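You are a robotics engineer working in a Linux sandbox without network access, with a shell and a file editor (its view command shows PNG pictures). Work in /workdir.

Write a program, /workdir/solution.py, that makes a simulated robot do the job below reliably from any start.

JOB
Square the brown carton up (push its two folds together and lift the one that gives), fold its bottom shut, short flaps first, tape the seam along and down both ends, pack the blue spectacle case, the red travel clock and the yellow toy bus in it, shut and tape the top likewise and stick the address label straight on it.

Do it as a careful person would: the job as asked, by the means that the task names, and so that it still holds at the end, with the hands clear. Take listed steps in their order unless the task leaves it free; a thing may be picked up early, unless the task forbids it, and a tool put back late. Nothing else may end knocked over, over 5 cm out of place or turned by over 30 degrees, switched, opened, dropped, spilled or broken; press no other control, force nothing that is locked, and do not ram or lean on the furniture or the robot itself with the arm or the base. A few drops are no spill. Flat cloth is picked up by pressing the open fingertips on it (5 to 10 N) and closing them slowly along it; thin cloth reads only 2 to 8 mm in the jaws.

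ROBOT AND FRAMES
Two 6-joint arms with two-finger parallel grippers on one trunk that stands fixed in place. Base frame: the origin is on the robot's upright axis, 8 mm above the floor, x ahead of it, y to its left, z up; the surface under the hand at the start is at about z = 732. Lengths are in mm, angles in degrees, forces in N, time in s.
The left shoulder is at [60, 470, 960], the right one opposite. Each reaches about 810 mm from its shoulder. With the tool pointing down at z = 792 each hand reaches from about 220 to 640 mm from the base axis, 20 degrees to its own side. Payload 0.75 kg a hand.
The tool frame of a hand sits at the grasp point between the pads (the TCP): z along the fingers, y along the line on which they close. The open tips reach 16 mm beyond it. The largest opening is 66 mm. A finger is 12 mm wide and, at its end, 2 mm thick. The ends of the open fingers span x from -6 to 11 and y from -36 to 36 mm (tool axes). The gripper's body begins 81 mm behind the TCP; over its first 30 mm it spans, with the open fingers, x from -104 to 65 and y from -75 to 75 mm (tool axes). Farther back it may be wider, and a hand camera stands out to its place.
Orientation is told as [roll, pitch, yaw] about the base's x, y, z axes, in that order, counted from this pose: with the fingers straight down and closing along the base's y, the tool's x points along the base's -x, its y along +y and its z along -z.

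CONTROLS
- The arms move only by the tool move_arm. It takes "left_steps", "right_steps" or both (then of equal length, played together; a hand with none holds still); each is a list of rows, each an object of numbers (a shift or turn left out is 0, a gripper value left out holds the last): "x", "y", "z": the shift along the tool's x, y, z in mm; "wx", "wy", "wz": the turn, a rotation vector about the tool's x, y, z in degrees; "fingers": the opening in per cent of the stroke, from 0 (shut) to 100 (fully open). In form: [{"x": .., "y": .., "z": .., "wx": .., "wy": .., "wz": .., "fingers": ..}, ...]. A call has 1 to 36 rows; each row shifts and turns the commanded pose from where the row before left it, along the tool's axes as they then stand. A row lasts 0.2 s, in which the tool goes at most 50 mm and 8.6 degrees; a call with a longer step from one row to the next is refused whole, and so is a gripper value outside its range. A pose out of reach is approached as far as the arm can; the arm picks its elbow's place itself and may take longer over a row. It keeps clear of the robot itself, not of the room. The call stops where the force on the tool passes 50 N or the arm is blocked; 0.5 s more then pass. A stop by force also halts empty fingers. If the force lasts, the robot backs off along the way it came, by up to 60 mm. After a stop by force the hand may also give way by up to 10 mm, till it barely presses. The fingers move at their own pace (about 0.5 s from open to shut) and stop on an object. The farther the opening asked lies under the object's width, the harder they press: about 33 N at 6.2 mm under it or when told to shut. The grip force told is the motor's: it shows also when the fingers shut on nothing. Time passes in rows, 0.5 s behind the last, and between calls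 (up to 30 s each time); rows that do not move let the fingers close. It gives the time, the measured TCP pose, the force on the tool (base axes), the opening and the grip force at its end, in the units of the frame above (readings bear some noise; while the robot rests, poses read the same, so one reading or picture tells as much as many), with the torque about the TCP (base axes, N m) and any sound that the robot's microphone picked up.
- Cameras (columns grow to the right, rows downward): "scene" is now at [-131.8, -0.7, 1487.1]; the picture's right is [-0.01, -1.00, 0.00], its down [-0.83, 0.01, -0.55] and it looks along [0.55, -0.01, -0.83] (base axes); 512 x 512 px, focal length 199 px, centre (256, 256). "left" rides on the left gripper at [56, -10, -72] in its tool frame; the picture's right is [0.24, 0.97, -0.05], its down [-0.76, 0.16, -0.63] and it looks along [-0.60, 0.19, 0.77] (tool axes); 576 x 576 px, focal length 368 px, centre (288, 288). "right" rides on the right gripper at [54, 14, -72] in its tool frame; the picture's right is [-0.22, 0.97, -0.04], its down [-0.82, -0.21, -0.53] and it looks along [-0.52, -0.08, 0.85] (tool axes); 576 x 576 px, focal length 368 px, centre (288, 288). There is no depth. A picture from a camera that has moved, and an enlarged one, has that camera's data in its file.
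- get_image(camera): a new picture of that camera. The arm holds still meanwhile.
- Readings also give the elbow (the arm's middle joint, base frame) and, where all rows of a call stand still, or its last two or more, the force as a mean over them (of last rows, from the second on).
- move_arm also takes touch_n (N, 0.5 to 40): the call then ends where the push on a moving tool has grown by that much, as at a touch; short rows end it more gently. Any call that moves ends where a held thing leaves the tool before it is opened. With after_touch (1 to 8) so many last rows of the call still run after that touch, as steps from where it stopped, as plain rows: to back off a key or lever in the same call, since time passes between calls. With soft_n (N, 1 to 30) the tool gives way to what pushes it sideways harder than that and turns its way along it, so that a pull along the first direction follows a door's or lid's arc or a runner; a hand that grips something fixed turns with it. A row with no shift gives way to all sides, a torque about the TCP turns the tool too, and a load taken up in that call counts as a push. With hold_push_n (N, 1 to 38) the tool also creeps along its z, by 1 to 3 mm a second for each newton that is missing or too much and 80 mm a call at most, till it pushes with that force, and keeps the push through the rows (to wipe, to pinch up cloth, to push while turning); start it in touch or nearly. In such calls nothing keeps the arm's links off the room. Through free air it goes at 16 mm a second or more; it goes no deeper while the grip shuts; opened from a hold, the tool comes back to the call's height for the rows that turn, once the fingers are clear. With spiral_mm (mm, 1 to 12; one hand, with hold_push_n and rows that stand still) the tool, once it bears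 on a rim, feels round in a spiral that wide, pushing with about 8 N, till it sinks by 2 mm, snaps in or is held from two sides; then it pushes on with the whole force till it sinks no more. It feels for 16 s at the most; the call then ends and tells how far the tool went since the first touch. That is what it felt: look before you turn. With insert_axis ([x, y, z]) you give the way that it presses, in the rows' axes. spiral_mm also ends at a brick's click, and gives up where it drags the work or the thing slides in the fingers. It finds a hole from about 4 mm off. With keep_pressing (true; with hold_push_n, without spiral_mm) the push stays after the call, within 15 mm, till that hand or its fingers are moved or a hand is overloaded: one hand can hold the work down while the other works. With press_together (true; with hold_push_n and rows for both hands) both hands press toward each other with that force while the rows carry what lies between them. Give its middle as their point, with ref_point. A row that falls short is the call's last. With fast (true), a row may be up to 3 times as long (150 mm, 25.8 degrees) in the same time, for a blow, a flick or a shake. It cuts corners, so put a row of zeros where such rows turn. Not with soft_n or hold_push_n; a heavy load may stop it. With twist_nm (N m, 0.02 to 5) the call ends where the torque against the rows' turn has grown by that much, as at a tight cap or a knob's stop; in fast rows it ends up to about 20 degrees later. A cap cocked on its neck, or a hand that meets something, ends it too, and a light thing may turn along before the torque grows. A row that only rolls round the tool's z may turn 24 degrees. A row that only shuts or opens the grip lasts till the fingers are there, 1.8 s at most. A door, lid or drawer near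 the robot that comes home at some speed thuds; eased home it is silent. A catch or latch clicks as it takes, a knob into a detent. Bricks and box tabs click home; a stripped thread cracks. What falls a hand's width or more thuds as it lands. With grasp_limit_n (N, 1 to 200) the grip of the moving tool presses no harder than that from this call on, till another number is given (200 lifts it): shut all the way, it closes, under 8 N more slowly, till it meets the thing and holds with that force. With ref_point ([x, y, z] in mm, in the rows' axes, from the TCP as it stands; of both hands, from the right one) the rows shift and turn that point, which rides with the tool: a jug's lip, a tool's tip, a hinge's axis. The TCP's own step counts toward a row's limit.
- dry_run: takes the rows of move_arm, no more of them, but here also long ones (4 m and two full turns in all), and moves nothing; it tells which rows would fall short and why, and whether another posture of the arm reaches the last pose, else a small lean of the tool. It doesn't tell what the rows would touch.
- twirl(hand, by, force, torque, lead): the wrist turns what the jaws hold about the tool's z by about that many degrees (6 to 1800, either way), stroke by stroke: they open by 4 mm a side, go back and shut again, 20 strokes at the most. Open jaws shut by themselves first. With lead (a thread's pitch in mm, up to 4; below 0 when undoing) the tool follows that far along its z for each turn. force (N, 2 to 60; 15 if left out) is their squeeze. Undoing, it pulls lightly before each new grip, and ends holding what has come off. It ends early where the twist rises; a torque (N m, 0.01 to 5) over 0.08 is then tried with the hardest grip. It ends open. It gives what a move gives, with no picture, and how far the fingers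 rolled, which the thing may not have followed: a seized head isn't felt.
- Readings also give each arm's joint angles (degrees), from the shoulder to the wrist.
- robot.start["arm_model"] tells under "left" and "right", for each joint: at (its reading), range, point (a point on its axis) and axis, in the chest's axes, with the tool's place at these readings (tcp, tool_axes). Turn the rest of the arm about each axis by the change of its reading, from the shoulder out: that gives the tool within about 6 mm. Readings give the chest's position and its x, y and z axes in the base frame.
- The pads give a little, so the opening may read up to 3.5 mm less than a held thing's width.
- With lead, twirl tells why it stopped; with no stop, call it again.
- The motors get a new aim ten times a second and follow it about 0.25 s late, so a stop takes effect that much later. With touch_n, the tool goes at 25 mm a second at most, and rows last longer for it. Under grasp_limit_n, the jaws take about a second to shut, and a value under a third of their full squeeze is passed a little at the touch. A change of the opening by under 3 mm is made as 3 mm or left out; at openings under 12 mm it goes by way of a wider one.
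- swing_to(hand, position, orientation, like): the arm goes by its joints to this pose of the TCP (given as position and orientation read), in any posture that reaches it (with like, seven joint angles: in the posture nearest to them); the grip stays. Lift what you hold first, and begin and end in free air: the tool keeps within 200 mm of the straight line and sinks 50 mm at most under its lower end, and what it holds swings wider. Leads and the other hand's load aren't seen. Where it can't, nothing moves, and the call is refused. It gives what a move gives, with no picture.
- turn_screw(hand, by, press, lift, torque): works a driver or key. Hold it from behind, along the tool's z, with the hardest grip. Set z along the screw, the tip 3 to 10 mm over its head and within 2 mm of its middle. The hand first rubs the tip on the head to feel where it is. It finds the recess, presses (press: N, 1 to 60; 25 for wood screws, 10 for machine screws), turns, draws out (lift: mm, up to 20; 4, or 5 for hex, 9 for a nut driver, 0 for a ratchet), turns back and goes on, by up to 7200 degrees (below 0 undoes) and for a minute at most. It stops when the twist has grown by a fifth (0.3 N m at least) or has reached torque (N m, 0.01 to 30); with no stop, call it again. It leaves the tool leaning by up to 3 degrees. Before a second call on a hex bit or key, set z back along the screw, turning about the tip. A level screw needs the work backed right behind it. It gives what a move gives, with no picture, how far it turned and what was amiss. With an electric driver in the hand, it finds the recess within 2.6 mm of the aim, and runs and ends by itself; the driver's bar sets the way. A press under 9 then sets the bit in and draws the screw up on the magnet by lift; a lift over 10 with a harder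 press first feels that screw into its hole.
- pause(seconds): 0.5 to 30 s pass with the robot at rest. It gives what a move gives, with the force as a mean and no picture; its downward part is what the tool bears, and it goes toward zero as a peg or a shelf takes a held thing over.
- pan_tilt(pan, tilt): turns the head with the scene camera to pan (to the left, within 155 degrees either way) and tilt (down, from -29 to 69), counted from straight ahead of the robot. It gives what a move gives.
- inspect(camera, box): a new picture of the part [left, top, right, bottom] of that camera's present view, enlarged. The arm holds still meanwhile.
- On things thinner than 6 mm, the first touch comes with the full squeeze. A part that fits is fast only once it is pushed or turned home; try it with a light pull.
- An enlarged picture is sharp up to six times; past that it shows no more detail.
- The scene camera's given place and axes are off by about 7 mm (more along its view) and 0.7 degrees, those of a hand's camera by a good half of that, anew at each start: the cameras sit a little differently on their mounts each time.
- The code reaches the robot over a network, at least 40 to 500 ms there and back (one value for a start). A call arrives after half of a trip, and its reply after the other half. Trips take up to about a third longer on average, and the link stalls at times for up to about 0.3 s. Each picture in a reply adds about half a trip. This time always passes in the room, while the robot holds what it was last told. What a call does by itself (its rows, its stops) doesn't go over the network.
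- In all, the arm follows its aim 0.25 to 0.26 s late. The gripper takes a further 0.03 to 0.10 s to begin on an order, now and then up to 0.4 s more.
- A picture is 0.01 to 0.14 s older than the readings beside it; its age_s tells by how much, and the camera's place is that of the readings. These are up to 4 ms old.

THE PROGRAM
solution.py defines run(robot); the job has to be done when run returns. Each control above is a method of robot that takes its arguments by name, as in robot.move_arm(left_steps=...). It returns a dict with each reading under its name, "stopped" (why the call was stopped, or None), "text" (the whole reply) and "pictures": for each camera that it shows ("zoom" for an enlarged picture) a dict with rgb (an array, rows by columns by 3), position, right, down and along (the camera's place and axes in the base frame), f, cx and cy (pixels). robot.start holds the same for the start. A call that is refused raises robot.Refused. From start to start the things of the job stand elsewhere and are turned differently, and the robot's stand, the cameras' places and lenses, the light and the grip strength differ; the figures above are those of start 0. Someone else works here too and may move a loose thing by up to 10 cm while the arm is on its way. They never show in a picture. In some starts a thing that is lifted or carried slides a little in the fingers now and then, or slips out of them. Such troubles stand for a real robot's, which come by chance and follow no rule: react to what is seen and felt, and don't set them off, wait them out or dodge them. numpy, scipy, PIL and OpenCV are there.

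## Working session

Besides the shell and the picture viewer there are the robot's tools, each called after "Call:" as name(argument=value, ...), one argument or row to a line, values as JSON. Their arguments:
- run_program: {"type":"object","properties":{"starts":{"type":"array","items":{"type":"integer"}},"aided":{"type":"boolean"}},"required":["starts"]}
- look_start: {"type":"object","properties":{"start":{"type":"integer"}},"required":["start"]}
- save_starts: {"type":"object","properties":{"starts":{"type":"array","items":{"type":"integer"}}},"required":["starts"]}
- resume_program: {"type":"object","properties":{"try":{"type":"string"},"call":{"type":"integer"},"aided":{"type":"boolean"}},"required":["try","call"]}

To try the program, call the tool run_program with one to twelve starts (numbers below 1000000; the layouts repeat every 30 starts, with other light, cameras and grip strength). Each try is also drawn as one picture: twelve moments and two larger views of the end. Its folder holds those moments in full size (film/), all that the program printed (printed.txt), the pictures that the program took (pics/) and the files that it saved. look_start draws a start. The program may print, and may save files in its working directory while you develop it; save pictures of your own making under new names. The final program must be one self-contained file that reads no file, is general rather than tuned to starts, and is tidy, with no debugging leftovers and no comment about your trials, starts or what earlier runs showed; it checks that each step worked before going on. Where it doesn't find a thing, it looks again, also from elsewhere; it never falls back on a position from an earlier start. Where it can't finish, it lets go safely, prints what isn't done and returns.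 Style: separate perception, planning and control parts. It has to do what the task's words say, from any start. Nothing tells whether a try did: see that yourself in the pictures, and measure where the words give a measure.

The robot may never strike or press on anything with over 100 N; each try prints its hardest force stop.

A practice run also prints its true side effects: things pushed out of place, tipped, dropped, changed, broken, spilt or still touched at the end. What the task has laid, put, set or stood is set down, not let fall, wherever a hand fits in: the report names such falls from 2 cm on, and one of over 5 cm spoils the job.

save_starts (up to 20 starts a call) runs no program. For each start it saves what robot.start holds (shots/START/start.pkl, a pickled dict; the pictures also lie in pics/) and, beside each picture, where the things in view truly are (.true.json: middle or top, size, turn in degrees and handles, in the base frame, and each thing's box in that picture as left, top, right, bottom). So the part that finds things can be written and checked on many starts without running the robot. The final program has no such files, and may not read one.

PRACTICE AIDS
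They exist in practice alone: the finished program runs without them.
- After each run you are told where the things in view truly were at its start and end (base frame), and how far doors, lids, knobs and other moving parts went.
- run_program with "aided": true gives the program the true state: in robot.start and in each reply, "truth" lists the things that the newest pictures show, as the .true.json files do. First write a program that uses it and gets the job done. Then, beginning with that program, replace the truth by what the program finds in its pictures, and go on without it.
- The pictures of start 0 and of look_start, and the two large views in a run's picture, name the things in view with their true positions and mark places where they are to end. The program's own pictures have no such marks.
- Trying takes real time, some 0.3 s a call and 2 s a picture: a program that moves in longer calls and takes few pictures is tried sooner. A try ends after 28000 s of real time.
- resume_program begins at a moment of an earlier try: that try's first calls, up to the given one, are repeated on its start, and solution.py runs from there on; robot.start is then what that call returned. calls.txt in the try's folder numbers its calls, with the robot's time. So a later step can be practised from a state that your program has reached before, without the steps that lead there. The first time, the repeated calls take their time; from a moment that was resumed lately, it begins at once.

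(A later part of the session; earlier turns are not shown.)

View /workdir/tmp/m.png

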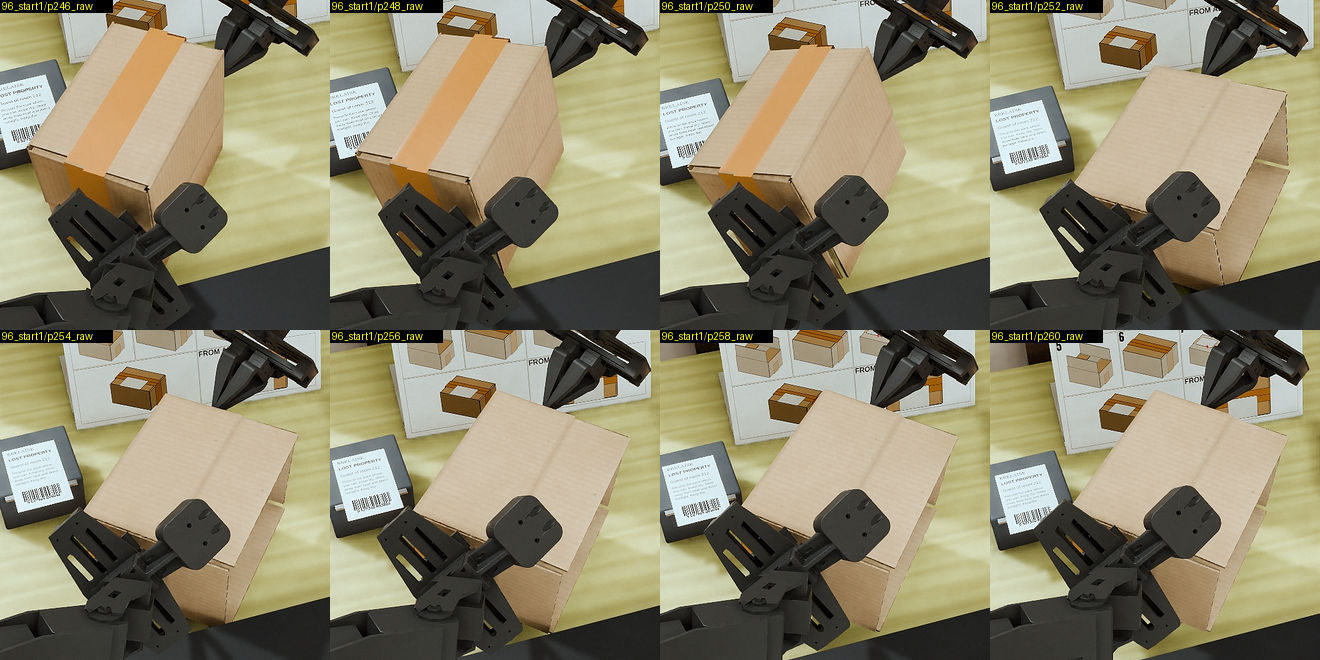

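```bash
cd /workdir && cat > tmp/e.py <<'E'
import sys; sys.path.insert(0,'/workdir/dev')
from sub import *
sub('j_',"""        return first @ upright(0, 55 * after, -10, 0), last @ upright(0, 10 * after, 55, 0)
    return first @ upright(0, 37 * before, 37 * (not carton.lying), 0), last @ upright(0, 0, 37, 0)""",
"""        return first @ upright(0, 40 * after, -10, 0), last @ upright(0, 10 * after, 40, 0)
    return first @ upright(0, 32 * before, 32 * (not carton.lying), 0), last @ upright(0, 0, 32, 0)""")
sub('j_',"""    yield 2 * plan_squeeze(pivots""","""    yield (1 if carton.lying else 2) * plan_squeeze(pivots""")
sub('q_',"""            raise Mishap('the hands were stopped at the carton')
""","""            raise Mishap('the hands were stopped at the carton')
        if force and sum(arm.shortfall @ unit(arm.push) for arm in self.arms.values()) < -20:
            raise Mishap('the hands have missed or lost the carton')
""")
E
python3 tmp/e.py; sed -n 255,262p runs/094_start1/calls.txt | cut -c1-400; bash dev/s.sh 091_start5 get_ready | cut -c1-170 | head -90
```

```text
255 622.7 s move_arm
256 626.6 s move_arm
257 626.7 s inspect
258 629.8 s move_arm
259 630.6 s move_arm
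260 632.1 s move_arm
261 637.3 s move_arm
262 639.9 s move_arm
## 091_start5
== get_ready done #57 t=108
#58 t=108 view [360,-204,747] -89 0
  carton q=0.30 len=3802 [356,-203,747] yaw -89.3 corner 3.8 [0,0,0,0]
#59 t=108 view [360,-204,747] -89 0
  carton q=0.30 len=3729 [356,-204,747] yaw -89 corner 2 [0,0,0,0]
room 2.37 [0,0,0]
#62 t=135 view [360,-204,747] -89 0
  carton q=0.30 len=3415 [356,-204,747] yaw -89 corner 2 [0,0,0,0]
#63 take_folds L [355,-91,748] sf[-1,2,-1] F[-1,2,5] w14 R [362,-460,747] sf[-1,0,0] F[-1,-1,13] w44
#64 take_folds R [362,-451,750] sf[-2,3,0] F[2,-2,-1] w44
height -0.4
#65 press_folds L [356,-91,748] sf[-2,0,0] F[-3,11,8] w14 R [360,-450,750] sf[0,0,0] F[1,-6,-1] w44
#66 press_folds L [355,-91,748] sf[-1,0,0] F[0,15,7] w14 R [357,-448,775] sf[3,1,1] F[1,-12,-1] w44
#67 press_folds L [355,-91,748] sf[-1,0,0] F[-3,13,9] w14 R [360,-417,840] sf[0,2,-1] F[1,-9,4] w44
span 13 1.1
#68 press_folds L [356,-92,753] sf[-2,1,0] F[1,5,-3] w14 R [360,-382,869] sf[-1,1,-2] F[0,-7,7] w44
#69 press_folds L [348,-158,753] sf[7,6,1] F[-2,4,1] w14 R [357,-362,887] sf[2,-6,-2] F[0,-2,4] w44
#70 press_folds L [348,-160,754] sf[7,9,0] F[2,-2,0] w14 R [357,-362,886] sf[1,-6,-1] F[2,1,16] w44
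#71 overbend L [358,-43,893] sf[-4,1,-2] F[3,-3,0] w14
#72 press_folds R [345,-272,834] sf[12,1,10] F[0,-1,1] w44
#73 overbend R [359,-384,954] sf[0,1,1] F[0,0,-1] w44
#74 t=167 view [336,-101,747] -83 0
#75 t=167 view [336,-101,747] -83 0
  carton q=0.29 len=3182 [333,-101,747] yaw -83 corner 35 [0,0,0,0]
PRINT Once more,since the carton does not stay square.
#76 t=167 view [336,-101,747] -83 0
  carton q=0.29 len=3188 [333,-101,747] yaw -83 corner 34.7 [0,0,0,0]
room 2.47 [0,0,0] bus
#78 t=215 view look<look_for [336,-101,747] -83 0
fits [np.float64(1.0)]
found toy bus ([300,23,765],-173,np.float64(1.0))
#80 drag L [300,22,785] sf[1,2,-1] F[0,1,4] w0
#81 advance L [300,22,785] sf[1,2,-1] F[0,-1,7] w0
#82 advance L [301,26,785] sf[3,4,-1] F[0,-2,5] w0
#83 advance L [307,38,784] sf[2,0,0] F[0,-2,3] w0
#84 advance L [314,50,780] sf[-1,-4,4] F[1,-1,1] w0
#85 advance L [316,57,776] sf[2,-4,6] F[1,-2,1] w0
#86 advance L [319,64,773] sf[3,-4,8] F[1,-1,0] w0
#87 advance L [323,69,770] sf[3,-2,10] F[1,-1,0] w0
#88 advance L [328,78,767] sf[3,-3,12] F[2,-2,-1] w0
#89 advance L [328,77,768] sf[2,-2,10] F[1,-1,0] w0
#90 advance L [329,76,767] sf[1,-1,10] F[1,-2,1] w0
#91 drag L [330,75,794] sf[0,1,1] F[-1,0,-2] w0
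PRINT Once more,since the toy bus had to be pulled nearer.
#93 t=238 view look<look_for [336,-101,747] -83 0
fits [np.float64(1.08)]
found toy bus ([300,24,766],-173,np.float64(1.08))
#95 drag L [298,22,785] sf[2,2,1] F[0,0,2] w0
#96 advance L [298,22,785] sf[2,2,1] F[0,0,4] w0
#97 advance L [298,22,785] sf[2,2,1] F[0,2,11] w0
#98 advance L [300,26,785] sf[4,6,1] F[0,-3,5] w0
#99 advance L [304,34,785] sf[4,5,0] F[0,-4,6] w0
#100 advance L [314,51,779] sf[-1,-5,5] F[0,-1,1] w0
#101 advance L [314,60,774] sf[3,-6,10] F[1,-1,0] w0
#102 advance L [317,67,771] sf[4,-5,12] F[1,-2,-1] w0
#103 advance L [320,72,769] sf[5,-4,13] F[2,-2,-1] w0
#104 advance L [326,78,768] sf[4,-2,13] F[2,-2,-1] w0
#105 advance L [326,78,768] sf[4,-2,12] F[2,-1,0] w0
#106 advance L [327,77,768] sf[3,-1,11] F[1,-1,0] w0
#107 drag L [327,77,794] sf[-1,0,2] F[0,1,-2] w0
PRINT Once more,since the toy bus had to be pulled nearer.
#109 t=262 view look<look_for [336,-101,747] -83 0
fits [np.float64(1.11)]
found toy bus ([301,25,765],-174,np.float64(1.11))
#111 drag L [302,23,785] sf[-1,2,0] F[0,0,2] w0
#112 advance L [302,22,785] sf[-1,2,0] F[1,-2,6] w0
#113 advance L [302,22,785] sf[-1,2,0] F[1,1,11] w0
#114 advance L [302,29,785] sf[3,3,0] F[-1,-4,4] w0
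#115 advance L [311,42,784] sf[-2,-2,0] F[1,-1,0] w0
#116 advance L [312,51,779] sf[1,-4,4] F[1,-1,1] w0
#117 advance L [315,59,774] sf[3,-5,9] F[0,0,0] w0
#118 advance L [320,66,771] sf[2,-4,10] F[0,-1,-1] w0
#119 advance L [324,72,769] sf[3,-3,11] F[1,-2,-2] w0
#120 advance L [329,78,769] sf[2,-2,10] F[2,-3,-1] w0
#121 advance L [329,78,769] sf[2,-2,9] F[0,-1,-1] w0
#122 advance L [331,77,769] sf[0,-1,8] F[1,0,1] w0
#123 drag L [331,77,796] sf[-1,0,1] F[0,-1,-2] w0
PRINT Once more,since the toy bus had to be pulled nearer.
#125 t=287 view look<look_for [336,-101,747] -83 0
fits [np.float64(1.02)]
found toy bus ([300,24,766],-172,np.float64(1.02))
#127 drag L [299,22,785] sf[0,2,1] F[0,0,2] w0
#128 advance L [299,21,785] sf[0,3,2] F[0,-1,6] w0
#129 advance L [299,21,785] sf[0,3,1] F[1,0,8] w0
#130 advance L [301,28,785] sf[3,3,1] F[0,-3,6] w0
#131 advance L [306,37,785] sf[3,2,1] F[-1,1,6] w0
#132 advance L [314,53,779] sf[-1,-6,7] F[0,-1,-1] w0
#133 advance L [313,60,774] sf[4,-6,11] F[1,-2,0] w0
#134 advance L [318,65,772] sf[3,-4,11] F[2,-2,0] w0
```

```bash
cd /workdir && cat src/p_job.py
```

```text
class Squaring(GunHandling):
    """Opening the flat carton into a square tube."""

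    undercut = 2.5      # how far under the right fold's crease the fingertips' edges take it

    def find_lying_carton(self):
        """Find the carton, however far it is open."""
        carton = self.find_carton(self.scene.carton, shear=90)
        return self.find_carton(carton._replace(corner=FLAT), shear=0) if FLAT < carton.corner < 7 else carton

    def slide_flat_carton(self, place):
        """With both hands, or a part of the way with the right hand where the left cannot reach."""
        carton, boxes = self.scene.carton, self.scene.boxes()
        plans, other_hand = {}, []
        for side in SIDES:
            plans[side] = plan_drag(side, dragged_at(carton, side), dragged_at(place, side), boxes + other_hand)
            other_hand = [box for pose in plans[side].option or [] for box in hand_boxes(pose)]
        if plans['left'].slack < 0.5:
            place = carton._replace(base=carton.base.toward(place.base, 0.7))
            spots = [dragged_at(each, 'left').toward(dragged_at(each), 0.6) for each in (carton, place)]
            plans = {'right': plan_drag('right', *spots, boxes)}
        if not plans['right']:
            raise Trouble('the flat carton is out of reach')
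        self.drag({side: plan.option for side, plan in plans.items()})
        self.scene.carton = place

    def make_room(self):
        """Bring the flat carton to where both hands can open it, with what is in the way put aside."""
        for _ in range(14):
            carton = self.find_lying_carton()
            plan = plan_flat_place(self.scene)
            if plan.slack < 0.4 and not self.gun_is_out:
                better = plan_flat_place(self.scene.imagined(without=GUN))
                if better.slack > 1.5 * plan.slack:
                    self.lay_gun_aside(better.option[0].base.at((LENGTH + WIDTH) * EX))
                    continue
            place, in_the_way = plan.needed
            log('room', round(plan.slack, 2), f0([*(dragged_at(place).p - dragged_at(carton).p)[:2], place.base.yaw - carton.base.yaw]), *[k.name.split()[1] for k in in_the_way])
            if in_the_way:
                self.put_aside(in_the_way[0])
            elif place is not carton:
                self.slide_flat_carton(place)
            else:
                return carton
        return self.find_lying_carton()

    def press_folds(self, grips, carton, corners, force, down=0.0, step=10):
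        """Lead the folds through some shapes of the carton while pushing them together.

        Till the carton is half open, the left fingertips also bear on the table."""
        goals = {side: [] for side in grips}
        for corner in corners:
            shape = carton._replace(corner=max(corner, carton.corner))
            push = force * shape.tube.R @ unit(LENGTH * EX + WIDTH * shape.across)
            pushes = {'left': push * (1, 1, 0) - 8 * UP * (corner < HALF_OPEN), 'right': -push - down * UP}
            for side, grip in grips.items():
                goals[side].append(Goal(grip.pose(shape), None, pushes[side]))
        if not self.rig.move(step=step, rest=1, **goals):
            raise Mishap('the hands were stopped at the folds')

    def take_folds(self, grips, carton):
        """Feel for the table beside both folds, and slide the carton up against the left fingertips."""
        poses = {side: grip.pose(carton, 6, -6) for side, grip in grips.items()}
        self.rig.move(step=6, rest=1, **{side: [pose, Goal(pose, None, -4 * UP)] for side, pose in poses.items()})
        edges = {side: grip.edge(self.arms[side].pose) for side, grip in grips.items()}
        rises = {side: max(edges[side][2] - grip.edge(poses[side])[2], -3) for side, grip in grips.items()}
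        if max(rises.values()) > 5:
            raise Mishap('a finger came down on the carton')
        left, right = grips['left']._replace(rise=rises['left']), grips['right']._replace(rise=rises['right'] - self.undercut)
        slid = carton._replace(base=carton.base @ upright(carton.base.local(edges['left'])[0], 0, 0, 0))
        height = right.pose(slid).p[2]
        for _ in range(3):
            self.rig.move(step=3, right=[right.pose(carton, 6), right.pose(slid, -2)])
            error = self.arms['right'].pose.p[2] - height
            log('height', round(error, 1))
            if abs(error) < 1:
                break
            right = right._replace(rise=right.rise - error)
        grips = {'left': left, 'right': right}
        self.press_folds(grips, slid, [FLAT], 8, step=4)
        return grips, slid

    def open_folds(self, grips, carton):
        """Push the folds together and lift the right one, harder and harder till it gives."""
        opened = carton._replace(corner=max(carton.corner, 42))
        for force in (13, 17, 21):
            self.press_folds(grips, carton, [13], force, step=6)
            self.press_folds(grips, carton, [opened.corner], 9)
            span = norm(np.subtract(*(grip.edge(self.arms[side].pose) for side, grip in grips.items())))
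            excess = span - norm(LENGTH * EX + WIDTH * opened.across)
            log('span', force, round(excess, 1))
            if abs(excess) < 14:
                return
            if excess < 0:
                break
        else:
            self.press_folds(grips, carton, [FLAT], 5)
        self.undercut = np.clip(self.undercut - 1.3 * np.sign(excess), 0, 5)
        ways = {side: self.arms[side].pose.shifted(-SIDES[side] * 6 * carton.base.R[:, 0]) for side in SIDES}
        self.rig.move(step=10, **{side: [pose.shifted(3 * UP), pose.shifted(60 * UP)] for side, pose in ways.items()})
        raise Mishap('the folds do not give' if excess > 0 else 'a fold has slipped off the fingertips')

    def overbend(self, grips, carton):
        """Carry the right fold on, far past square, since the creases spring back."""
        right = {'right': grips['right']}
        backed = {'left': BACKSTOP, **right}
        self.press_folds({'left': BACKSTOP._replace(lean=grips['left'].lean), **right}, carton, [HALF_OPEN], 7)
        carton = plan_bending_place(self.scene, carton, grips['right'], self.scene.boxes()).option or carton
        self.scene.carton = carton._replace(corner=80.0)
        self.press_folds(backed, carton, (HALF_OPEN, 75, PAST_SQUARE), 7, down=2)
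        self.press_folds(backed, carton, [PAST_SQUARE], 5, down=14)
        self.rig.move(left=[BACKSTOP.pose(carton, *away) for away in ((5, 20), (20, 100), (110, 140))])
        self.press_folds(right, carton, (105, 120, OVERBENT), 4, down=12)
        self.rig.move(step=10, right=[grips['right'].pose(carton._replace(corner=corner), 0, up)
                                      for corner, up in ((125, 0), (110, 0), (95, 3), (85, 10), (85, 70))])

    @persistent
    def square_up(self):
        planned = self.make_room()
        grips = plan_opening(planned, self.scene.boxes()).needed
        self.travel_both({side: Goal(grip.pose(planned, 12, 35), FOLD_WIDTHS[side]) for side, grip in grips.items()})
        carton = self.find_carton(planned, shear=0)
        self.check_unmoved(carton.base, planned.base)
        grips, carton = self.take_folds(grips, carton)
        self.open_folds(grips, carton)
        self.overbend(grips, carton)
        if self.find_lying_carton().corner < 70:
            raise Mishap('the carton does not stay square')
```

```bash
cd /workdir/dev && cat > t1.py <<'E'
from cp import *
lib.log=print
for n in (57,75):
    j=load_job('091_start5',n); sc=j.scene
    print({k.name:(f0(t.middle),round(t.pose.yaw),f0(t.size)) for k,t in sc.things.items() if k in ITEMS or k is LABEL})
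cp=lib.choose_place
def spy(scene,options,slacks):
    res=[]
    for o in options:
        v=[]
        for x in slacks(o,scene.boxes()):
            v.append(float(x))
            if x<=0: break
        res.append((len(v),round(min(v),2),f0([*o.base.p[:2],o.base.yaw])))
    import collections; print(collections.Counter(r[0] for r in res)); print(sorted(res,key=lambda r:-r[1])[:5])
    return cp(scene,options,slacks)
lib.choose_place=spy
print(plan_flat_place(sc).slack)
E
OMP_NUM_THREADS=1 python3 t1.py; cd ..; grep -h "had to be pulled" runs/0[6-9]*/log.txt -c | tr '\n' ' '; grep "had to be pulled" runs/0[5-9]*/log.txt | sort | uniq -c
```

```text
{'address label': ([512, -9, 783], 21, [114, 76, 75]), 'spectacle case': ([364, 180, 763], 13, [154, 55, 36]), 'travel clock': ([516, 251, 758], 63, [55, 55, 26]), 'toy bus': ([306, -4, 765], -164, [94, 37, 39])}
{'address label': ([512, -9, 783], 21, [114, 76, 75]), 'spectacle case': ([364, 180, 763], 13, [154, 55, 36]), 'travel clock': ([516, 251, 758], 63, [55, 55, 26]), 'toy bus': ([306, -4, 765], -164, [94, 37, 39])}
Counter({3: 819, 1: 307, 5: 232, 2: 195, 4: 112})
[(5, 0.9, [340, -140, -85]), (5, 0.9, [340, -140, -80]), (5, 0.9, [340, -140, -70]), (5, 0.89, [360, -140, -80]), (5, 0.87, [360, -140, -60])]
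2.4809049257304547
1 0 0 0 0 0 0 0 0 0 0 0 0 0 0 0 0 0 0 0 0 0 0 0 0 0 0 0 0 0 0 0 0 0 0 0 1 0 0 0 0 0 1 0 3 0 0 0 1 0 0 0 0 0 0 1 0 8 0 0 0 1 0 0 0 0 2 0 0 0 0 0 0 1 0 0 0 13 0 0 0 0 0 0 0       1 runs/056_start14/log.txt:PRINT Once more, since the toy bus had to be pulled nearer.
      1 runs/059_start29/log.txt:PRINT Once more, since the travel clock had to be pulled nearer.
      1 runs/060_start29/log.txt:PRINT Once more, since the travel clock had to be pulled nearer.
      1 runs/077_start11/log.txt:PRINT Once more, since the toy bus had to be pulled nearer.
      1 runs/078_start11/log.txt:PRINT Once more, since the toy bus had to be pulled nearer.
      3 runs/078_start22/log.txt:PRINT Once more, since the spectacle case had to be pulled nearer.
      1 runs/078_start9/log.txt:PRINT Once more, since the spectacle case had to be pulled nearer.
      1 runs/084_start11/log.txt:PRINT Once more, since the toy bus had to be pulled nearer.
      8 runs/084_start22/log.txt:PRINT Once more, since the spectacle case had to be pulled nearer.
      1 runs/084_start9/log.txt:PRINT Once more, since the spectacle case had to be pulled nearer.
      2 runs/089_start22/log.txt:PRINT Once more, since the spectacle case had to be pulled nearer.
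      1 runs/091_start16/log.txt:PRINT Once more, since the travel clock had to be pulled nearer.
      1 runs/091_start5/log.txt:<run_path>.Trouble: the toy bus had to be pulled nearer
      1 runs/091_start5/log.txt:PRINT FAILED square_up #271 Trouble('the toy bus had to be pulled nearer')
     11 runs/091_start5/log.txt:PRINT Once more, since the toy bus had to be pulled nearer.
```

```bash
cd /workdir && cat > tmp/e.py <<'E'
import sys; sys.path.insert(0,'/workdir/dev')
from sub import *
sub('i_',"""        if not as_it_is or all(plan_aside(scene, thing) or not plan_item_grasp(scene, thing) for thing in in_the_way):
""","""        later = scene.imagined(as_it_is.option)
        if not as_it_is or all(plan_aside(scene, thing) or not plan_item_grasp(later, thing) for thing in in_the_way):
""")
sub('p_',"[PAST_SQUARE], 5, down=14)","[PAST_SQUARE], 5, down=20)")
sub('p_',"(105, 120, OVERBENT), 4, down=12)","[108], 3, down=20, step=6)\n        self.press_folds(right, carton, (120, OVERBENT), 4, down=12)")
E
python3 tmp/e.py; ls runs/091_start5/cp_* | head -12; bash dev/s.sh 091_start8 square_up | cut -c1-170 | head -50; bash dev/s.sh 091_start15 get_ready | cut -c1-170 | grep -v advance | tail -32
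```

```text
runs/091_start5/cp_108.pkl
runs/091_start5/cp_124.pkl
runs/091_start5/cp_140.pkl
runs/091_start5/cp_155.pkl
runs/091_start5/cp_170.pkl
runs/091_start5/cp_188.pkl
runs/091_start5/cp_205.pkl
runs/091_start5/cp_222.pkl
runs/091_start5/cp_239.pkl
runs/091_start5/cp_256.pkl
runs/091_start5/cp_5.pkl
runs/091_start5/cp_54.pkl
## 091_start8
== square_up done #78 t=152
#81 t=166 view [412,-236,735] -89 0
  carton q=0.34 len=3775 [407,-235,735] yaw -89.6 corner 81.7 [0,0,0,0]
site [410,-130,-44] clock
#82 t=166 view look<look_for   
fits [np.float64(1.14)]
found travel clock ([431,34,746],65,np.float64(1.14))
#84 t=184 view is_gone<straddle   
there 0.56 282
#85 straddle L [428,35,735] sf[3,-1,4] F[-1,3,1] w66
#86 grasp L [428,35,735] sf[4,-1,5] F[-3,3,2] w53
#87 pick_up L [429,33,792] sf[2,1,-3] F[0,0,-2] w53
#89 set_down L [455,326,747] sf[0,-1,2] F[0,-1,0] w53
#90 set_down L [456,326,742] sf[-1,-1,1] F[1,0,1] w53
#91 set_down L [455,327,736] sf[0,-2,2] F[-1,0,2] w53
#92 release L [455,327,736] sf[0,-2,2] F[0,0,2] w53
#93 release L [453,327,734] sf[2,-2,4] F[-1,0,1] w66
#94 withdraw L [454,326,797] sf[1,-1,1] F[0,-1,-2] w66
#96 t=204 view look<look_for   
fits [np.float64(1.08)]
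found travel clock ([457,326,747],-16,np.float64(1.08))
site [410,-130,-44]
#99 t=218 view [412,-236,735] -89 0
  carton q=0.30 len=2162 [411,-235,735] yaw -89.6 corner 81.7 [0,0,0,0]
#100 carry_by_flap R [331,-257,883] sf[0,1,0] F[-1,-2,0] w50
#101 grasp R [332,-256,884] sf[-1,0,-1] F[0,-2,2] w3
#102 carry_by_flap R [331,-256,1010] sf[0,0,0] F[0,-1,-2] w2
#104 set_down R [468,-87,954] sf[-1,1,-3] F[3,5,0] w2
#105 set_down R [468,-87,950] sf[-1,1,-4] F[4,5,-1] w2
#106 release R [468,-87,949] sf[-1,1,-3] F[3,4,0] w2
#107 release R [468,-87,949] sf[-1,1,-3] F[3,4,0] w40
#108 withdraw R [466,-84,1009] sf[0,-1,-2] F[0,1,-1] w40
#110 t=243 view  [350,-156,855] -45 90
  carton q=0.31 len=3596 [351,-154,854] yaw -44.8 corner 74 [-1,-2,-5,-1]
== stand_up done #110 t=243
#113 t=263 view [350,-156,855] -45 90
  carton q=0.29 len=3007 [351,-155,854] yaw -44.8 corner 74 [-1,-2,-5,-1]
#114 push_through L [320,-24,944] sf[4,2,1] F[0,-1,1] w0 R [511,-205,948] sf[1,-3,-3] F[5,2,0] w0
#115 push_through L [333,-28,946] sf[0,-2,1] F[-2,4,-2] w0 R [503,-198,949] sf[0,-1,-2] F[5,2,1] w0
#116 push_through L [334,-31,938] sf[-1,0,0] F[1,0,1] w0 R [502,-197,940] sf[0,-2,-2] F[5,2,2] w0
#117 push_through L [345,-49,935] sf[6,0,2] F[-6,8,1] w0 R [490,-189,939] sf[-5,8,-2] F[7,-2,0] w0
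#118 push_through L [345,-49,935] sf[6,1,2] F[-7,8,1] w0 R [490,-189,939] sf[-5,8,-2] F[8,-3,2] w0
#119 push_through L [345,-49,935] sf[6,1,2] F[-6,8,0] w0 R [490,-189,939] sf[-5,8,-2] F[7,-2,0] w0
#120 push_through L [345,-49,935] sf[6,1,2] F[-6,8,0] w0 R [489,-188,939] sf[-5,7,-2] F[7,-3,0] w0
#121 push_through L [343,-44,925] sf[2,1,-1] F[-1,-2,4] w45 R [485,-181,921] sf[5,-6,2] F[0,-2,4] w45
#122 push_through L [342,-40,907] sf[2,-1,4] F[2,-3,0] w66 R [486,-178,916] sf[6,-10,-6] F[0,1,14] w65
#123 push_through L [342,-41,889] sf[4,-3,9] F[0,-1,1] w66 R [484,-182,894] sf[5,-4,4] F[1,0,6] w66
#124 push_through L [343,-41,860] sf[4,-3,6] F[0,-1,1] w66 R [484,-184,859] sf[5,-2,7] F[0,0,3] w66
#125 push_through L [342,-38,854] sf[3,-4,12] F[2,-4,0] w66 R [487,-188,858] sf[4,1,8] F[0,1,3] w66
#220 grasp L [353,96,766] sf[1,2,-1] F[-1,-1,3] w33
#221 pick_up L [354,96,817] sf[0,2,-2] F[1,0,-2] w33
#223 set_down L [355,98,774] sf[0,2,-1] F[0,-1,0] w33
#224 set_down L [354,98,769] sf[1,2,-1] F[0,0,0] w33
#225 set_down L [354,98,766] sf[1,2,-2] F[-1,0,7] w33
#226 release L [354,98,766] sf[1,2,-2] F[-1,0,7] w33
#227 release L [354,98,765] sf[1,2,-1] F[0,0,0] w66
#228 withdraw L [355,98,825] sf[0,2,-2] F[1,-1,-1] w66
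#230 t=515 view look<look_for   
fits [np.float64(1.17)]
found toy bus ([354,97,764],-20,np.float64(1.17))
site [350,-70,-49] bus
#231 t=515 view look<look_for   
fits [np.float64(1.17)]
found toy bus ([354,97,764],-20,np.float64(1.17))
#233 t=525 view is_gone<straddle   
there 0.49 290
#234 straddle L [354,96,766] sf[1,2,-2] F[-1,0,0] w66
#235 grasp L [354,96,766] sf[1,2,-2] F[0,0,2] w33
#236 pick_up L [355,96,817] sf[0,2,-2] F[0,0,-2] w33
#238 set_down L [353,97,775] sf[2,3,-1] F[0,0,0] w33
#239 set_down L [353,97,769] sf[2,3,0] F[0,0,1] w33
#240 set_down L [353,97,767] sf[2,3,-3] F[0,1,3] w33
#241 release L [353,97,767] sf[2,3,-3] F[-1,0,3] w33
#242 release L [353,97,765] sf[2,3,-1] F[0,1,1] w66
#243 withdraw L [354,97,826] sf[1,3,-3] F[0,0,-2] w66
#245 t=547 view look<look_for   
fits [np.float64(1.17)]
found toy bus ([353,96,764],-20,np.float64(1.17))
<run_path>.Cramped: there is no room to work on the table

PRINT FAILED stand_up #245 Cramped('there is no room to work on the table')
```

```bash
cd /workdir && bash dev/l.sh 091_start8 stand_up | cut -c1-190 | grep -v push_through | head -30; python3 dev/mont.py 3 430 runs/091_start8/p113*.png runs/091_start8/p13[0-9]*.png runs/091_start15/film/$(ls runs/091_start15/film | tail -1); bash dev/s.sh 091_start15 get_ready | grep -E "^(site|room|found|==|PRINT)" | cut -c1-120 | uniq | head -40
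```

```text
## 091_start8
== stand_up done #110 t=243
#113 t=263 view bbf=-5 bw=106 lw=74 rw=74 [350,-156,855] -45 90
  carton q=0.29 len=3007 [351,-155,854] yaw -44.8 corner 74 [-1,-2,-5,-1]
#126 bend_flaps L [341,-37,854] sf[4,-5,12] F[0,-2,-1] w19 R [487,-189,858] sf[4,1,8] F[-1,0,1] w19
#127 bend_flaps L [341,-36,853] sf[4,-6,13] F[1,-2,-1] w66 R [488,-190,857] sf[3,3,9] F[0,0,0] w66
#128 bend_flaps L [350,-46,972] sf[1,-1,1] F[-1,5,-1] w66 R [484,-181,976] sf[1,-1,-3] F[-4,-2,-1] w66
#131 t=292 view lbf=7 rbf=70 [465,-290,855] -37 90
  carton q=0.30 len=3159 [466,-289,854] yaw -37.6 corner 86.5 [-1,20,-6,6]
PRINT Once more,since a short flap has not gone in.
site [410,-130,-39]
#133 t=305 view bbf=-4 bw=94 lbf=7 lw=86 rbf=70 rw=86 [465,-290,855] -37 90
  carton q=0.29 len=2949 [465,-288,854] yaw -37.4 corner 86.1 [-1,20,-6,6]
#134 carry_by_flap R [558,-178,931] sf[2,-3,-1] F[0,0,0] w50
#135 grasp R [557,-179,928] sf[3,-1,3] F[0,0,0] w2
#136 carry_by_flap R [557,-178,965] sf[3,-3,1] F[0,1,-3] w2
#138 set_down R [457,-74,954] sf[1,-2,-3] F[2,6,0] w2
#139 release R [457,-74,954] sf[1,-3,-3] F[3,5,1] w2
#140 release R [458,-74,954] sf[1,-3,-3] F[4,4,0] w40
#141 withdraw R [457,-76,1010] sf[1,-1,1] F[-2,-5,-1] w40
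#143 t=325 view  [371,-181,855] -37 90
  carton q=0.32 len=3487 [372,-179,854] yaw -37.1 corner 85.5 [-1,17,-6,6]
#146 t=348 view bbf=-5 bw=94 lbf=7 lw=86 rbf=70 rw=86 [371,-181,855] -37 90
  carton q=0.29 len=2708 [372,-179,854] yaw -37.3 corner 85.5 [-1,17,-6,6]
#156 bend_flaps L [341,-53,851] sf[1,-6,12] F[1,-4,0] w19 R [495,-194,861] sf[3,1,5] F[-3,-1,1] w19
#157 bend_flaps L [340,-53,851] sf[1,-6,12] F[2,-2,0] w66 R [496,-194,861] sf[2,1,5] F[-3,-1,1] w65
#158 bend_flaps L [349,-63,971] sf[-1,-1,-1] F[-2,4,-1] w66 R [492,-188,972] sf[-1,0,1] F[-4,-2,-1] w66
#161 t=375 view lbf=7 [477,-277,855] -33 90
  carton q=0.32 len=3097 [476,-274,854] yaw -33.4 corner 86.7 [-1,74,-6,9]
PRINT Once more,since a short flap has not gone in.
== get_ready done #62 t=119
room 0.86 [80,147,21] case
found spectacle case ([317,-74,763],60,np.float64(1.27))
found spectacle case ([406,176,763],-16,np.float64(1.26))
room 0.86 [80,148,21]
room 0.86 [40,42,20]
room 0.81 [30,31,14]
room 0.81 [18,6,14]
room 1.6 [0,0,0]
== square_up done #165 t=346
site [350,-70,-49] bus bus
found toy bus ([458,-7,764],-95,np.float64(1.12))
found toy bus ([355,100,764],-20,np.float64(1.17))
site [350,-70,-49] bus
found toy bus ([355,100,764],-20,np.float64(1.17))
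found toy bus ([356,98,764],-20,np.float64(1.16))
site [350,-70,-49] bus
found toy bus ([356,98,764],-20,np.float64(1.16))
found toy bus ([354,97,764],-20,np.float64(1.17))
site [350,-70,-49] bus
found toy bus ([354,97,764],-20,np.float64(1.17))
site [350,-70,-49] bus
found toy bus ([354,97,764],-20,np.float64(1.17))
found toy bus ([353,96,764],-20,np.float64(1.17))
PRINT FAILED stand_up #245 Cramped('there is no room to work on the table')
```

View /workdir/tmp/m.png

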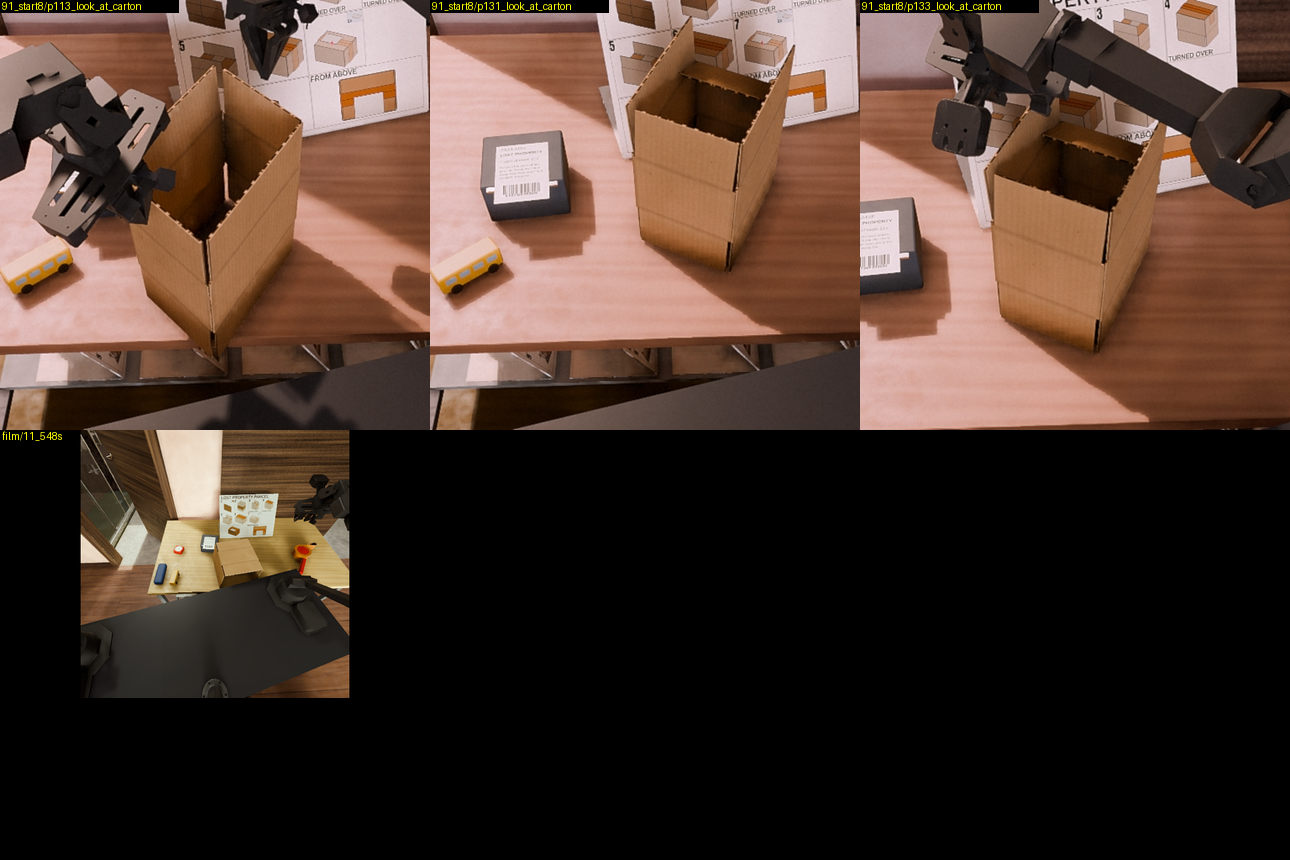

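```bash
cd /workdir && cat > tmp/e.py <<'E'
import sys; sys.path.insert(0,'/workdir/dev')
from sub import *
sub('j_',"""def long_strokes(carton""","""def plan_one_short_flap(carton, boxes, side):
    \"\"\"One hand folds its short flap in, while the other backs the far wall.\"\"\"
    plan, other = plan_short_flaps(carton, boxes, ()), OTHER[side]
    if plan:
        start, hinge = plan.option[other][0], Flap(carton, SHORT_FLAPS[other], 1).hinge
        beside, against = (Goal(tip_pose(hinge.at((0, -out, -12)), start.pose.R), 0) for out in (25, BOARD + 2))
        backing = [against._replace(push=goal.push * (-1, -1, 0)) for goal in plan.option[side][2:-2]]
        plan.option[other] = [start, beside, *backing, beside, start]
    return plan


def long_strokes(carton""")
sub('q_',"""    @persistent
    def pinch_short_flaps""","""    def fold_singly(self):
        \"\"\"Push in the short flaps that stand, where their forces would not balance each other.\"\"\"
        for side, k in SHORT_FLAPS.items():
            if self.scene.carton.flaps[k] < 35:
                self.bend_flaps(functools.partial(plan_one_short_flap, side=side), closing_slacks, {k: HALF_SHUT})

    @persistent
    def pinch_short_flaps""")
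sub('q_',"max(self.scene.carton.flaps[k], 58) for side, k in SHORT_FLAPS.items()}","max(self.scene.carton.flaps[k], HALF_SHUT)\n                 for side, k in SHORT_FLAPS.items()}")
sub('q_',"""        if angles.min() < 35:
            raise Mishap('a short flap has not gone in')""","""        if angles.min() < 35:
            self.fold_singly()
            raise Mishap('a short flap did not go in')""")
sub('q_',"""        for attempt, allowed in enumerate((1, 3""","""        if self.scene.carton.corner < 78:
            self.fold_singly()
        for attempt, allowed in enumerate((1, 3""")
sub('j_',"""SPREAD, FOLDED""","""HALF_SHUT = 58.0                    # where a short flap rests that has been pushed in but not pinched
SPREAD, FOLDED""")
E
python3 tmp/e.py; grep -h -B1 "== stand_up done" runs/0[789]*/log.txt | grep -o "corner [0-9.]*" | tr '\n' ' '; cat src/k_plan_pack.py | sed -n 1,75p; cd dev; cat > t1.py <<'E'
from cp import *
lib.log=print
import re
n=sorted(int(re.findall(r'cp_(\d+)',f)[0]) for f in glob.glob('/workdir/runs/091_start15/cp_[0-9]*.pkl'))[-1]
j=load_job('091_start15',n); scene=j.scene; carton=scene.carton
print({k.name:(f0(t.middle),round(t.pose.yaw),f0(t.size)) for k,t in scene.things.items()})
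def slacks(site, boxes):
    yield from closing_slacks(scene, site._replace(corner=90.0), boxes)
    yield plan_lift_by_flap(carton, site.base, boxes).slack
import collections
for but in ((),ITEMS):
    res=[]
    for o in [carton._replace(base=base, lying=False) for base in sites(scene.table)]:
        v=[]
        for x in slacks(o,scene.boxes(but)):
            v.append(float(x))
            if x<=0: break
        res.append((len(v),round(min(v),2),int(np.argmin(v)),f0([*o.base.p[:2],o.base.yaw])))
    print(collections.Counter(r[0] for r in res)); print(sorted(res,key=lambda r:-r[1])[:6])
E
OMP_NUM_THREADS=1 python3 t1.py
```

```text
corner 74.1 corner 74.4 corner 78.0 corner 75.0 corner 78.8 corner 74.0 corner 75.5 corner 76.7 corner 76.2 corner 75.2 corner 78.3 corner 74.0 corner 73.8 corner 73.5 corner 76.5 corner 66.2 corner 74.8 corner 76.8 corner 79.8 corner 74.7 corner 79.3 corner 74.8 corner 73.7 corner 79.4 corner 73.7 corner 73.5 corner 77.0 corner 76.2 corner 74.3 corner 74.0 # ======================================================================================
# Planning: packing and labelling
# ======================================================================================

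# Each item's place across the carton and over the table, and the cant that lets the hand past the walls.
# The case and the bus lie side by side, the clock on both of them.
PACKED = {CASE: (21, 18, 8), BUS: (-36, 12, -14), CLOCK: (-6, 46, 0)}
PACKING_LEANS = (20, 24, 28, 31)


def packing_places(thing, lean):
    """How far right of the carton's middle the leaning hand has room, and the item is to lie.

    The case goes right up to the end wall, out of the left flap's way."""
    hand = max(1.7 * lean - 31, 8)
    return hand, LENGTH / 2 - thing.size[0] / 2 if thing.kind is CASE else hand


def packed_pose(carton, thing, lean):
    """Where an item is let go. The hand is wider than the carton, and would wedge if it sank below the rim."""
    y, z, cant = PACKED[thing.kind]
    z += 0.8 * (lean - PACKING_LEANS[0]) * bool(cant)
    return carton.base @ Pose(vec(packing_places(thing, lean)[1], y, z), rot_x(cant))


def packing_grasp(thing, lean):
    return item_grasp(thing, lean).shifted(np.subtract(*packing_places(thing, lean)) * EX)


def packing_way(carton, thing, lean):
    """The left hand's poses from above the flaps down to an item's place."""
    tool = packed_pose(carton, thing, lean) @ packing_grasp(thing, lean)
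    inside = tool.shifted(-12 * (thing.kind is CASE) * carton.base.R[:, 0])
    return [raised('left', inside, 195), raised('left', inside, 120), inside.shifted(30 * UP), tool]


def packing_slack(carton, boxes, thing, lean):
    return Room('left', boxes).slack(packing_way(carton, thing, lean)[2:])


def plan_packing(scene, thing):
    """The item, turned as the left hand is to take it, and the hand's lean."""
    room = room_for_item(scene, thing)

    def slacks(option):
        yield not is_under_label(scene, thing)
        yield room.slack(from_above(option[0].pose @ packing_grasp(*option)), 6)
        yield packing_slack(scene.carton, scene.fixtures(), *option)

    return best_of(((alike, lean) for lean in PACKING_LEANS for alike in thing.turns()), least(slacks))


def hemmed_in(scene, site):
    """The items that can be moved now, but could not be picked up with the open carton at a site."""
    then = scene.imagined(site._replace(flaps=vec(SPREAD, 0, SPREAD, 0)))
    return [thing.kind for thing in scene.lying(ITEMS)
            if not plan_item_grasp(then, thing) and (plan_item_grasp(scene, thing) or plan_pull(scene, thing))]


LABEL_HELD = 17.0                   # how much of the label's free end is between the fingers
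LABEL_PLACE = upright(0, 20, BOARD, 0)      # in the rim's frame
HELD_LABEL = Load([Box(upright(0, 0, 0, 0), vec(-45, -30, 0), vec(45, 30, 115))], 0.0, TIP, TIP)


class LabelGrip(namedtuple('LabelGrip', 'turn lean roll')):
    """How the left hand pinches the label's free end. That end is stiff, so the leaning fingers hold it a little high."""

    def poses(self, label, shifts):
        axes = tool_axes(0, self.lean, self.roll) @ rot_y(self.turn)
        return [label @ tip_pose((LABEL_HELD - LABEL_LENGTH / 2 + x, 0, z), axes) for x, z in shifts]

    def taking(self, scene):
        label = scene.things[LABEL].pose.shifted(FEEDER_HEIGHT * UP)
        return self.poses(label, ((-40, 40), (-36, -1), (0, -1), (0, 5), (-10, 16), (-20, 80)))

{'leaflet': ([655, -502, 877], -13, [150, 420, 264]), 'table': ([487, -437, 745], -14, [700, 1272, 0]), 'address label': ([530, -171, 782], -20, [114, 76, 75]), 'spectacle case': ([406, 176, 763], -16, [147, 53, 36]), 'travel clock': ([580, 42, 758], -28, [58, 58, 26]), 'toy bus': ([355, 99, 764], -20, [95, 38, 39]), 'tape gun': ([281, -752, 772], -48, [304, 121, 55])}
Counter({2: 628, 10: 160, 5: 73, 1: 44, 6: 18, 7: 14, 8: 8})
[(10, 0.81, 9, [350, -70, -29]), (10, 0.72, 2, [335, -110, -29]), (10, 0.69, 2, [335, -170, -54]), (10, 0.66, 2, [350, -90, -29]), (10, 0.65, 0, [320, -170, -54]), (10, 0.65, 5, [315, -200, -44])]
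Counter({2: 450, 5: 215, 10: 172, 1: 44, 8: 31, 6: 18, 7: 14, 4: 1})
[(10, 0.81, 9, [350, -70, -29]), (10, 0.72, 2, [335, -110, -29]), (10, 0.69, 2, [335, -170, -54]), (10, 0.66, 2, [350, -90, -29]), (10, 0.65, 0, [320, -170, -54]), (10, 0.65, 5, [315, -200, -44])]
```

```bash
cd /workdir && cat src/r_job.py && sed -n '/^def filling_slacks/,/^def labelling/p' src/k_plan_pack.py
```

```text
class Taping(Folding):
    """Taping the seam with the gun in the right hand, while the left holds the carton."""

    half_taped = False

    def hold_down(self, planner):
        """Press on the long flaps with the left hand till they lie flat."""
        above, down = planner(self.scene.carton, self.scene.boxes()).needed
        self.travel('left', above.pose, above.width)
        for more in (0, 6, 12):
            self.rig.move(step=8, rest=1, left=down._replace(push=down.push - more * UP))
            if abs(self.arms['left'].shortfall[2]) < 6:
                return
        raise Mishap('the long flaps do not lie flat')

    def press_roller(self, tracks, effort):
        """Roll along some tracks; correct the gun's seat by where the carton is felt, and tell by how much."""
        arm, carton = self.arms['right'], self.scene.carton
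        rolled = self.rig.move(step=6, turn=3, right=[track.goal(carton, self.gun_seat, effort) for track in tracks])
        self.check_hold('right')
        gun, inward = arm.pose @ self.gun_seat.inverse(), tracks[-1].inward(carton)
        sunk = tracks[-1].sunk(carton, gun)
        felt = gun.shifted(-sunk * (inward + 0.6 * UP * (tracks[-1].normal < 0)))
        log('sunk', round(sunk, 1), f0(felt.at(ROLLER) - arm.pose.at(arm.load.contact)))
        aside = norm(np.cross(arm.shortfall, inward))
        if not rolled or aside > 18 or norm(felt.at(ROLLER) - arm.pose.at(arm.load.contact)) > 40:
            raise Mishap('the roller has left its way')
        self.gun_seat = felt.inverse() @ arm.pose
        return sunk

    def roll_along(self, stretches):
        """Go over each stretch again, and harder, if the roller has hardly borne or no tape is heard to come off."""
        for stretch in stretches:
            self.rig.heard.clear()
            if self.press_roller(stretch, 1.0) > 4 or 'rip' not in self.rig.heard:
                for _ in range(2):
                    if self.press_roller(stretch[-2:], 1.2) < 4:
                        break

    def cut_tape(self):
        for track in CUTS:
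            if 'snap' not in self.rig.heard[-1:]:
                self.rig.move(step=8, turn=2, right=track.goal(self.scene.carton, self.gun_seat, 0.7))

    @persistent
    def draw_tape(self):
        scene = self.scene
        if self.half_taped:
            self.park('left')
            shapes = [scene.carton._replace(flaps=vec(angle, 90, angle, 90)) for angle in (FOLDED, 90)]
            self.find_carton(scene.carton, ['left'], shear=0, shapes=shapes)
        if not self.has_room(taping_slacks, but=[GUN]):
            if self.gun_is_out:
                self.put_gun_back()
            self.settle(taping_slacks)
        carton = scene.carton
        self.wield_gun()
        self.travel('left', *plan_seam_hold(carton, scene.boxes()).needed[0][:2])
        self.check_unmoved(self.find_carton(carton, ['left'], shear=0).base, carton.base)
        scene.carton, self.half_taped = carton, True
        self.hold_down(plan_seam_hold)
        self.rig.move(step=12, right=[track.goal(carton, self.gun_seat) for track in ONTO_RIGHT_END])
        self.roll_along(UP_AND_OVER)
        scene.carton = carton = carton._replace(flaps=np.full(4, 90.0))
        self.shift({'left': 30 * UP}, step=10)
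        self.hold_down(plan_side_hold)
        self.roll_along(ON_AND_DOWN)
        self.cut_tape()
        self.rig.move(step=16, right=[track.goal(carton, self.gun_seat) for track in BACK_OVER])
        self.shift({'left': 30 * UP}, step=10)
        self.half_taped = False

    def check_tape(self):
        plan = plan_end_view(self.look_over(self.scene.carton), self.scene.boxes())
        if not self.scene.seam_is_taped():
            raise Mishap('the tape has gaps')
        if plan:
            self.travel('right', plan.option, WIDEST)
            if not shows_tape(self.rig.hand_view('right'), self.scene.carton, RIGHT_END):
                raise Mishap('the tape does not reach down the right end')

    @persistent
    def tape_seam(self):
        self.draw_tape()
        self.put_gun_back()
        self.check_tape()


class Packing(Taping):
    """Putting the items in."""

    @persistent
    def pack_item(self, kind):
        scene = self.scene
        if self.scene.is_packed(kind):
            scene.taken.add(kind)
            return
        self.settle(filling_slacks)
        plan = plan_packing(scene, self.find(kind))
        if not plan:
            self.put_aside(kind)
            raise Mishap(f'the {kind.name} had to be laid ready')
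        thing, lean = plan.option
        grasp = packing_grasp(thing, lean)
        self.pick_up(thing, grasp)
        for _ in range(3):
            planned = scene.carton
            if packing_slack(planned, scene.fixtures(), thing, lean) <= 0:
                self.put_down(thing, thing.pose, grasp)
                raise Mishap('the carton has been moved out of reach')
            high, entering, low, tool = packing_way(planned, thing, lean)
            self.travel('left', high)
            if self.find_carton(planned, shear=0).base.gap(planned.base)[0] < 10 and not self.stood_back:
                break
        self.rig.move(step=12, left=[entering, low])
        self.check_hold('left')
        self.set_down('left', tool, 16)
        self.release('left', min(self.arms['left'].width + 9, WIDEST))
        self.rig.move(step=10, left=[tool.shifted(35 * packed_pose(planned, thing, lean).R[:, 2]), entering, high])
        self.look_over(planned)
        if not scene.is_packed(kind):
            raise Mishap(f'the {kind.name} is not in the carton')
        scene.taken.add(kind)

    def pack(self):
        for kind in ITEMS:
            self.pack_item(kind)


class Labelling(Packing):
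    """Sticking the label on: the left hand lays it down, the right one presses it."""

    @persistent
    def take_label(self):
        self.look_over(self.scene.carton)
        self.find(LABEL)
        grip = plan_label(self.scene, self.settle(labelling_slacks), self.scene.boxes()).needed
        near, before, *onto, peeled, lifted = grip.taking(self.scene)
        self.travel('left', near, 30)
        if self.scene.is_gone(LABEL):
            raise Mishap('the label is not where it was')
        self.rig.move(step=6, left=[before, *onto])
        self.rig.grip(left=0)
        self.rig.move(step=6, left=[peeled, lifted])
        return grip

    def bring_label(self, grip):
        """Carry the label to above its place on the carton; gives that place."""
        for _ in range(3):
            carton, boxes = self.scene.carton, self.scene.boxes()
            if min(laying_slack(carton, boxes, grip), plan_smoothing(carton, boxes).slack) <= 0:
                raise Trouble('the carton has been moved out of reach')
            self.arms['left'].load = HELD_LABEL
            self.travel('left', grip.laying(carton.rim @ LABEL_PLACE)[0])
            self.arms['left'].load = NO_LOAD
            if self.find_carton(carton, ['right'], shear=0).base.gap(carton.base)[0] < 10:
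                break
        return self.scene.carton.rim @ LABEL_PLACE

    @persistent
    def lay_label(self):
        """Lay the label on the carton, anew if it lies askew; gives the poses by which the hand lets go of it."""
        grip = self.take_label()
        aim = place = self.bring_label(grip)
        for tries_left in (2, 1, 0):
            self.rig.move(step=5, left=grip.laying(aim))
            seen = self.from_elsewhere(lambda: self.scene.look_at_label(place))
            if seen and (abs(seen.yaw - place.yaw) < 3 or not tries_left):
                return grip.leaving(aim)
            self.rig.move(step=5, left=grip.laying(aim)[::-1])
            if not seen:
                raise Mishap('the label has not come along')
            aim = place @ seen.inverse() @ aim

    def dab(self, spots, width, stay=False):
        """Press both right fingertips on the label at some spots along it."""
        carton = self.scene.carton
        axes = plan_smoothing(carton, self.scene.boxes()).needed
        goals = [Goal(tip_pose((carton.rim @ LABEL_PLACE).at((x, 0, height)), axes), width, -force * UP)
                 for x in spots for height, force in ((9, 0), (0, 0), (0, 10), (0, 10), (0, 10), (0, 0), (9, 0))]
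        if norm(self.arms['right'].tip - goals[0].pose.p) > 60:
            self.travel('right', goals[0].pose.shifted(40 * UP), width)
        self.rig.move(step=8, right=goals[:-2] if stay else goals)

    def stick_label(self):
        leaving = self.lay_label()
        self.dab((40, 14, -8), 44, stay=True)
        self.rig.grip(left=9)
        self.rig.move(step=4, left=leaving)
        self.shift({'right': 9 * UP}, step=8)
        self.dab(steps(48, 16), 54)
        self.dab(-steps(48, 16), 18)
        self.withdraw('right', 60)
        place = self.look_over(self.scene.carton).rim @ LABEL_PLACE
        seen = self.from_elsewhere(lambda: self.scene.look_at_label(place))
        if not seen or abs(seen.yaw - place.yaw) > 5:
            raise Trouble('the label does not lie straight on the carton')


def filling_slacks(scene, carton, boxes):
    """What has to hold for the carton to be packed, shut and taped where it stands."""
    spread = carton._replace(flaps=vec(SPREAD, 0, SPREAD, 0))
    yield from site_slacks(scene, spread, boxes)
    yield best_of(PACKING_LEANS, lambda lean: packing_slack(carton, boxes, scene.things[CASE], lean)).slack
    yield plan_spreading(carton, boxes).slack
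    yield from closing_slacks(scene, spread, boxes)


def labelling_slacks(scene, carton, boxes):
```

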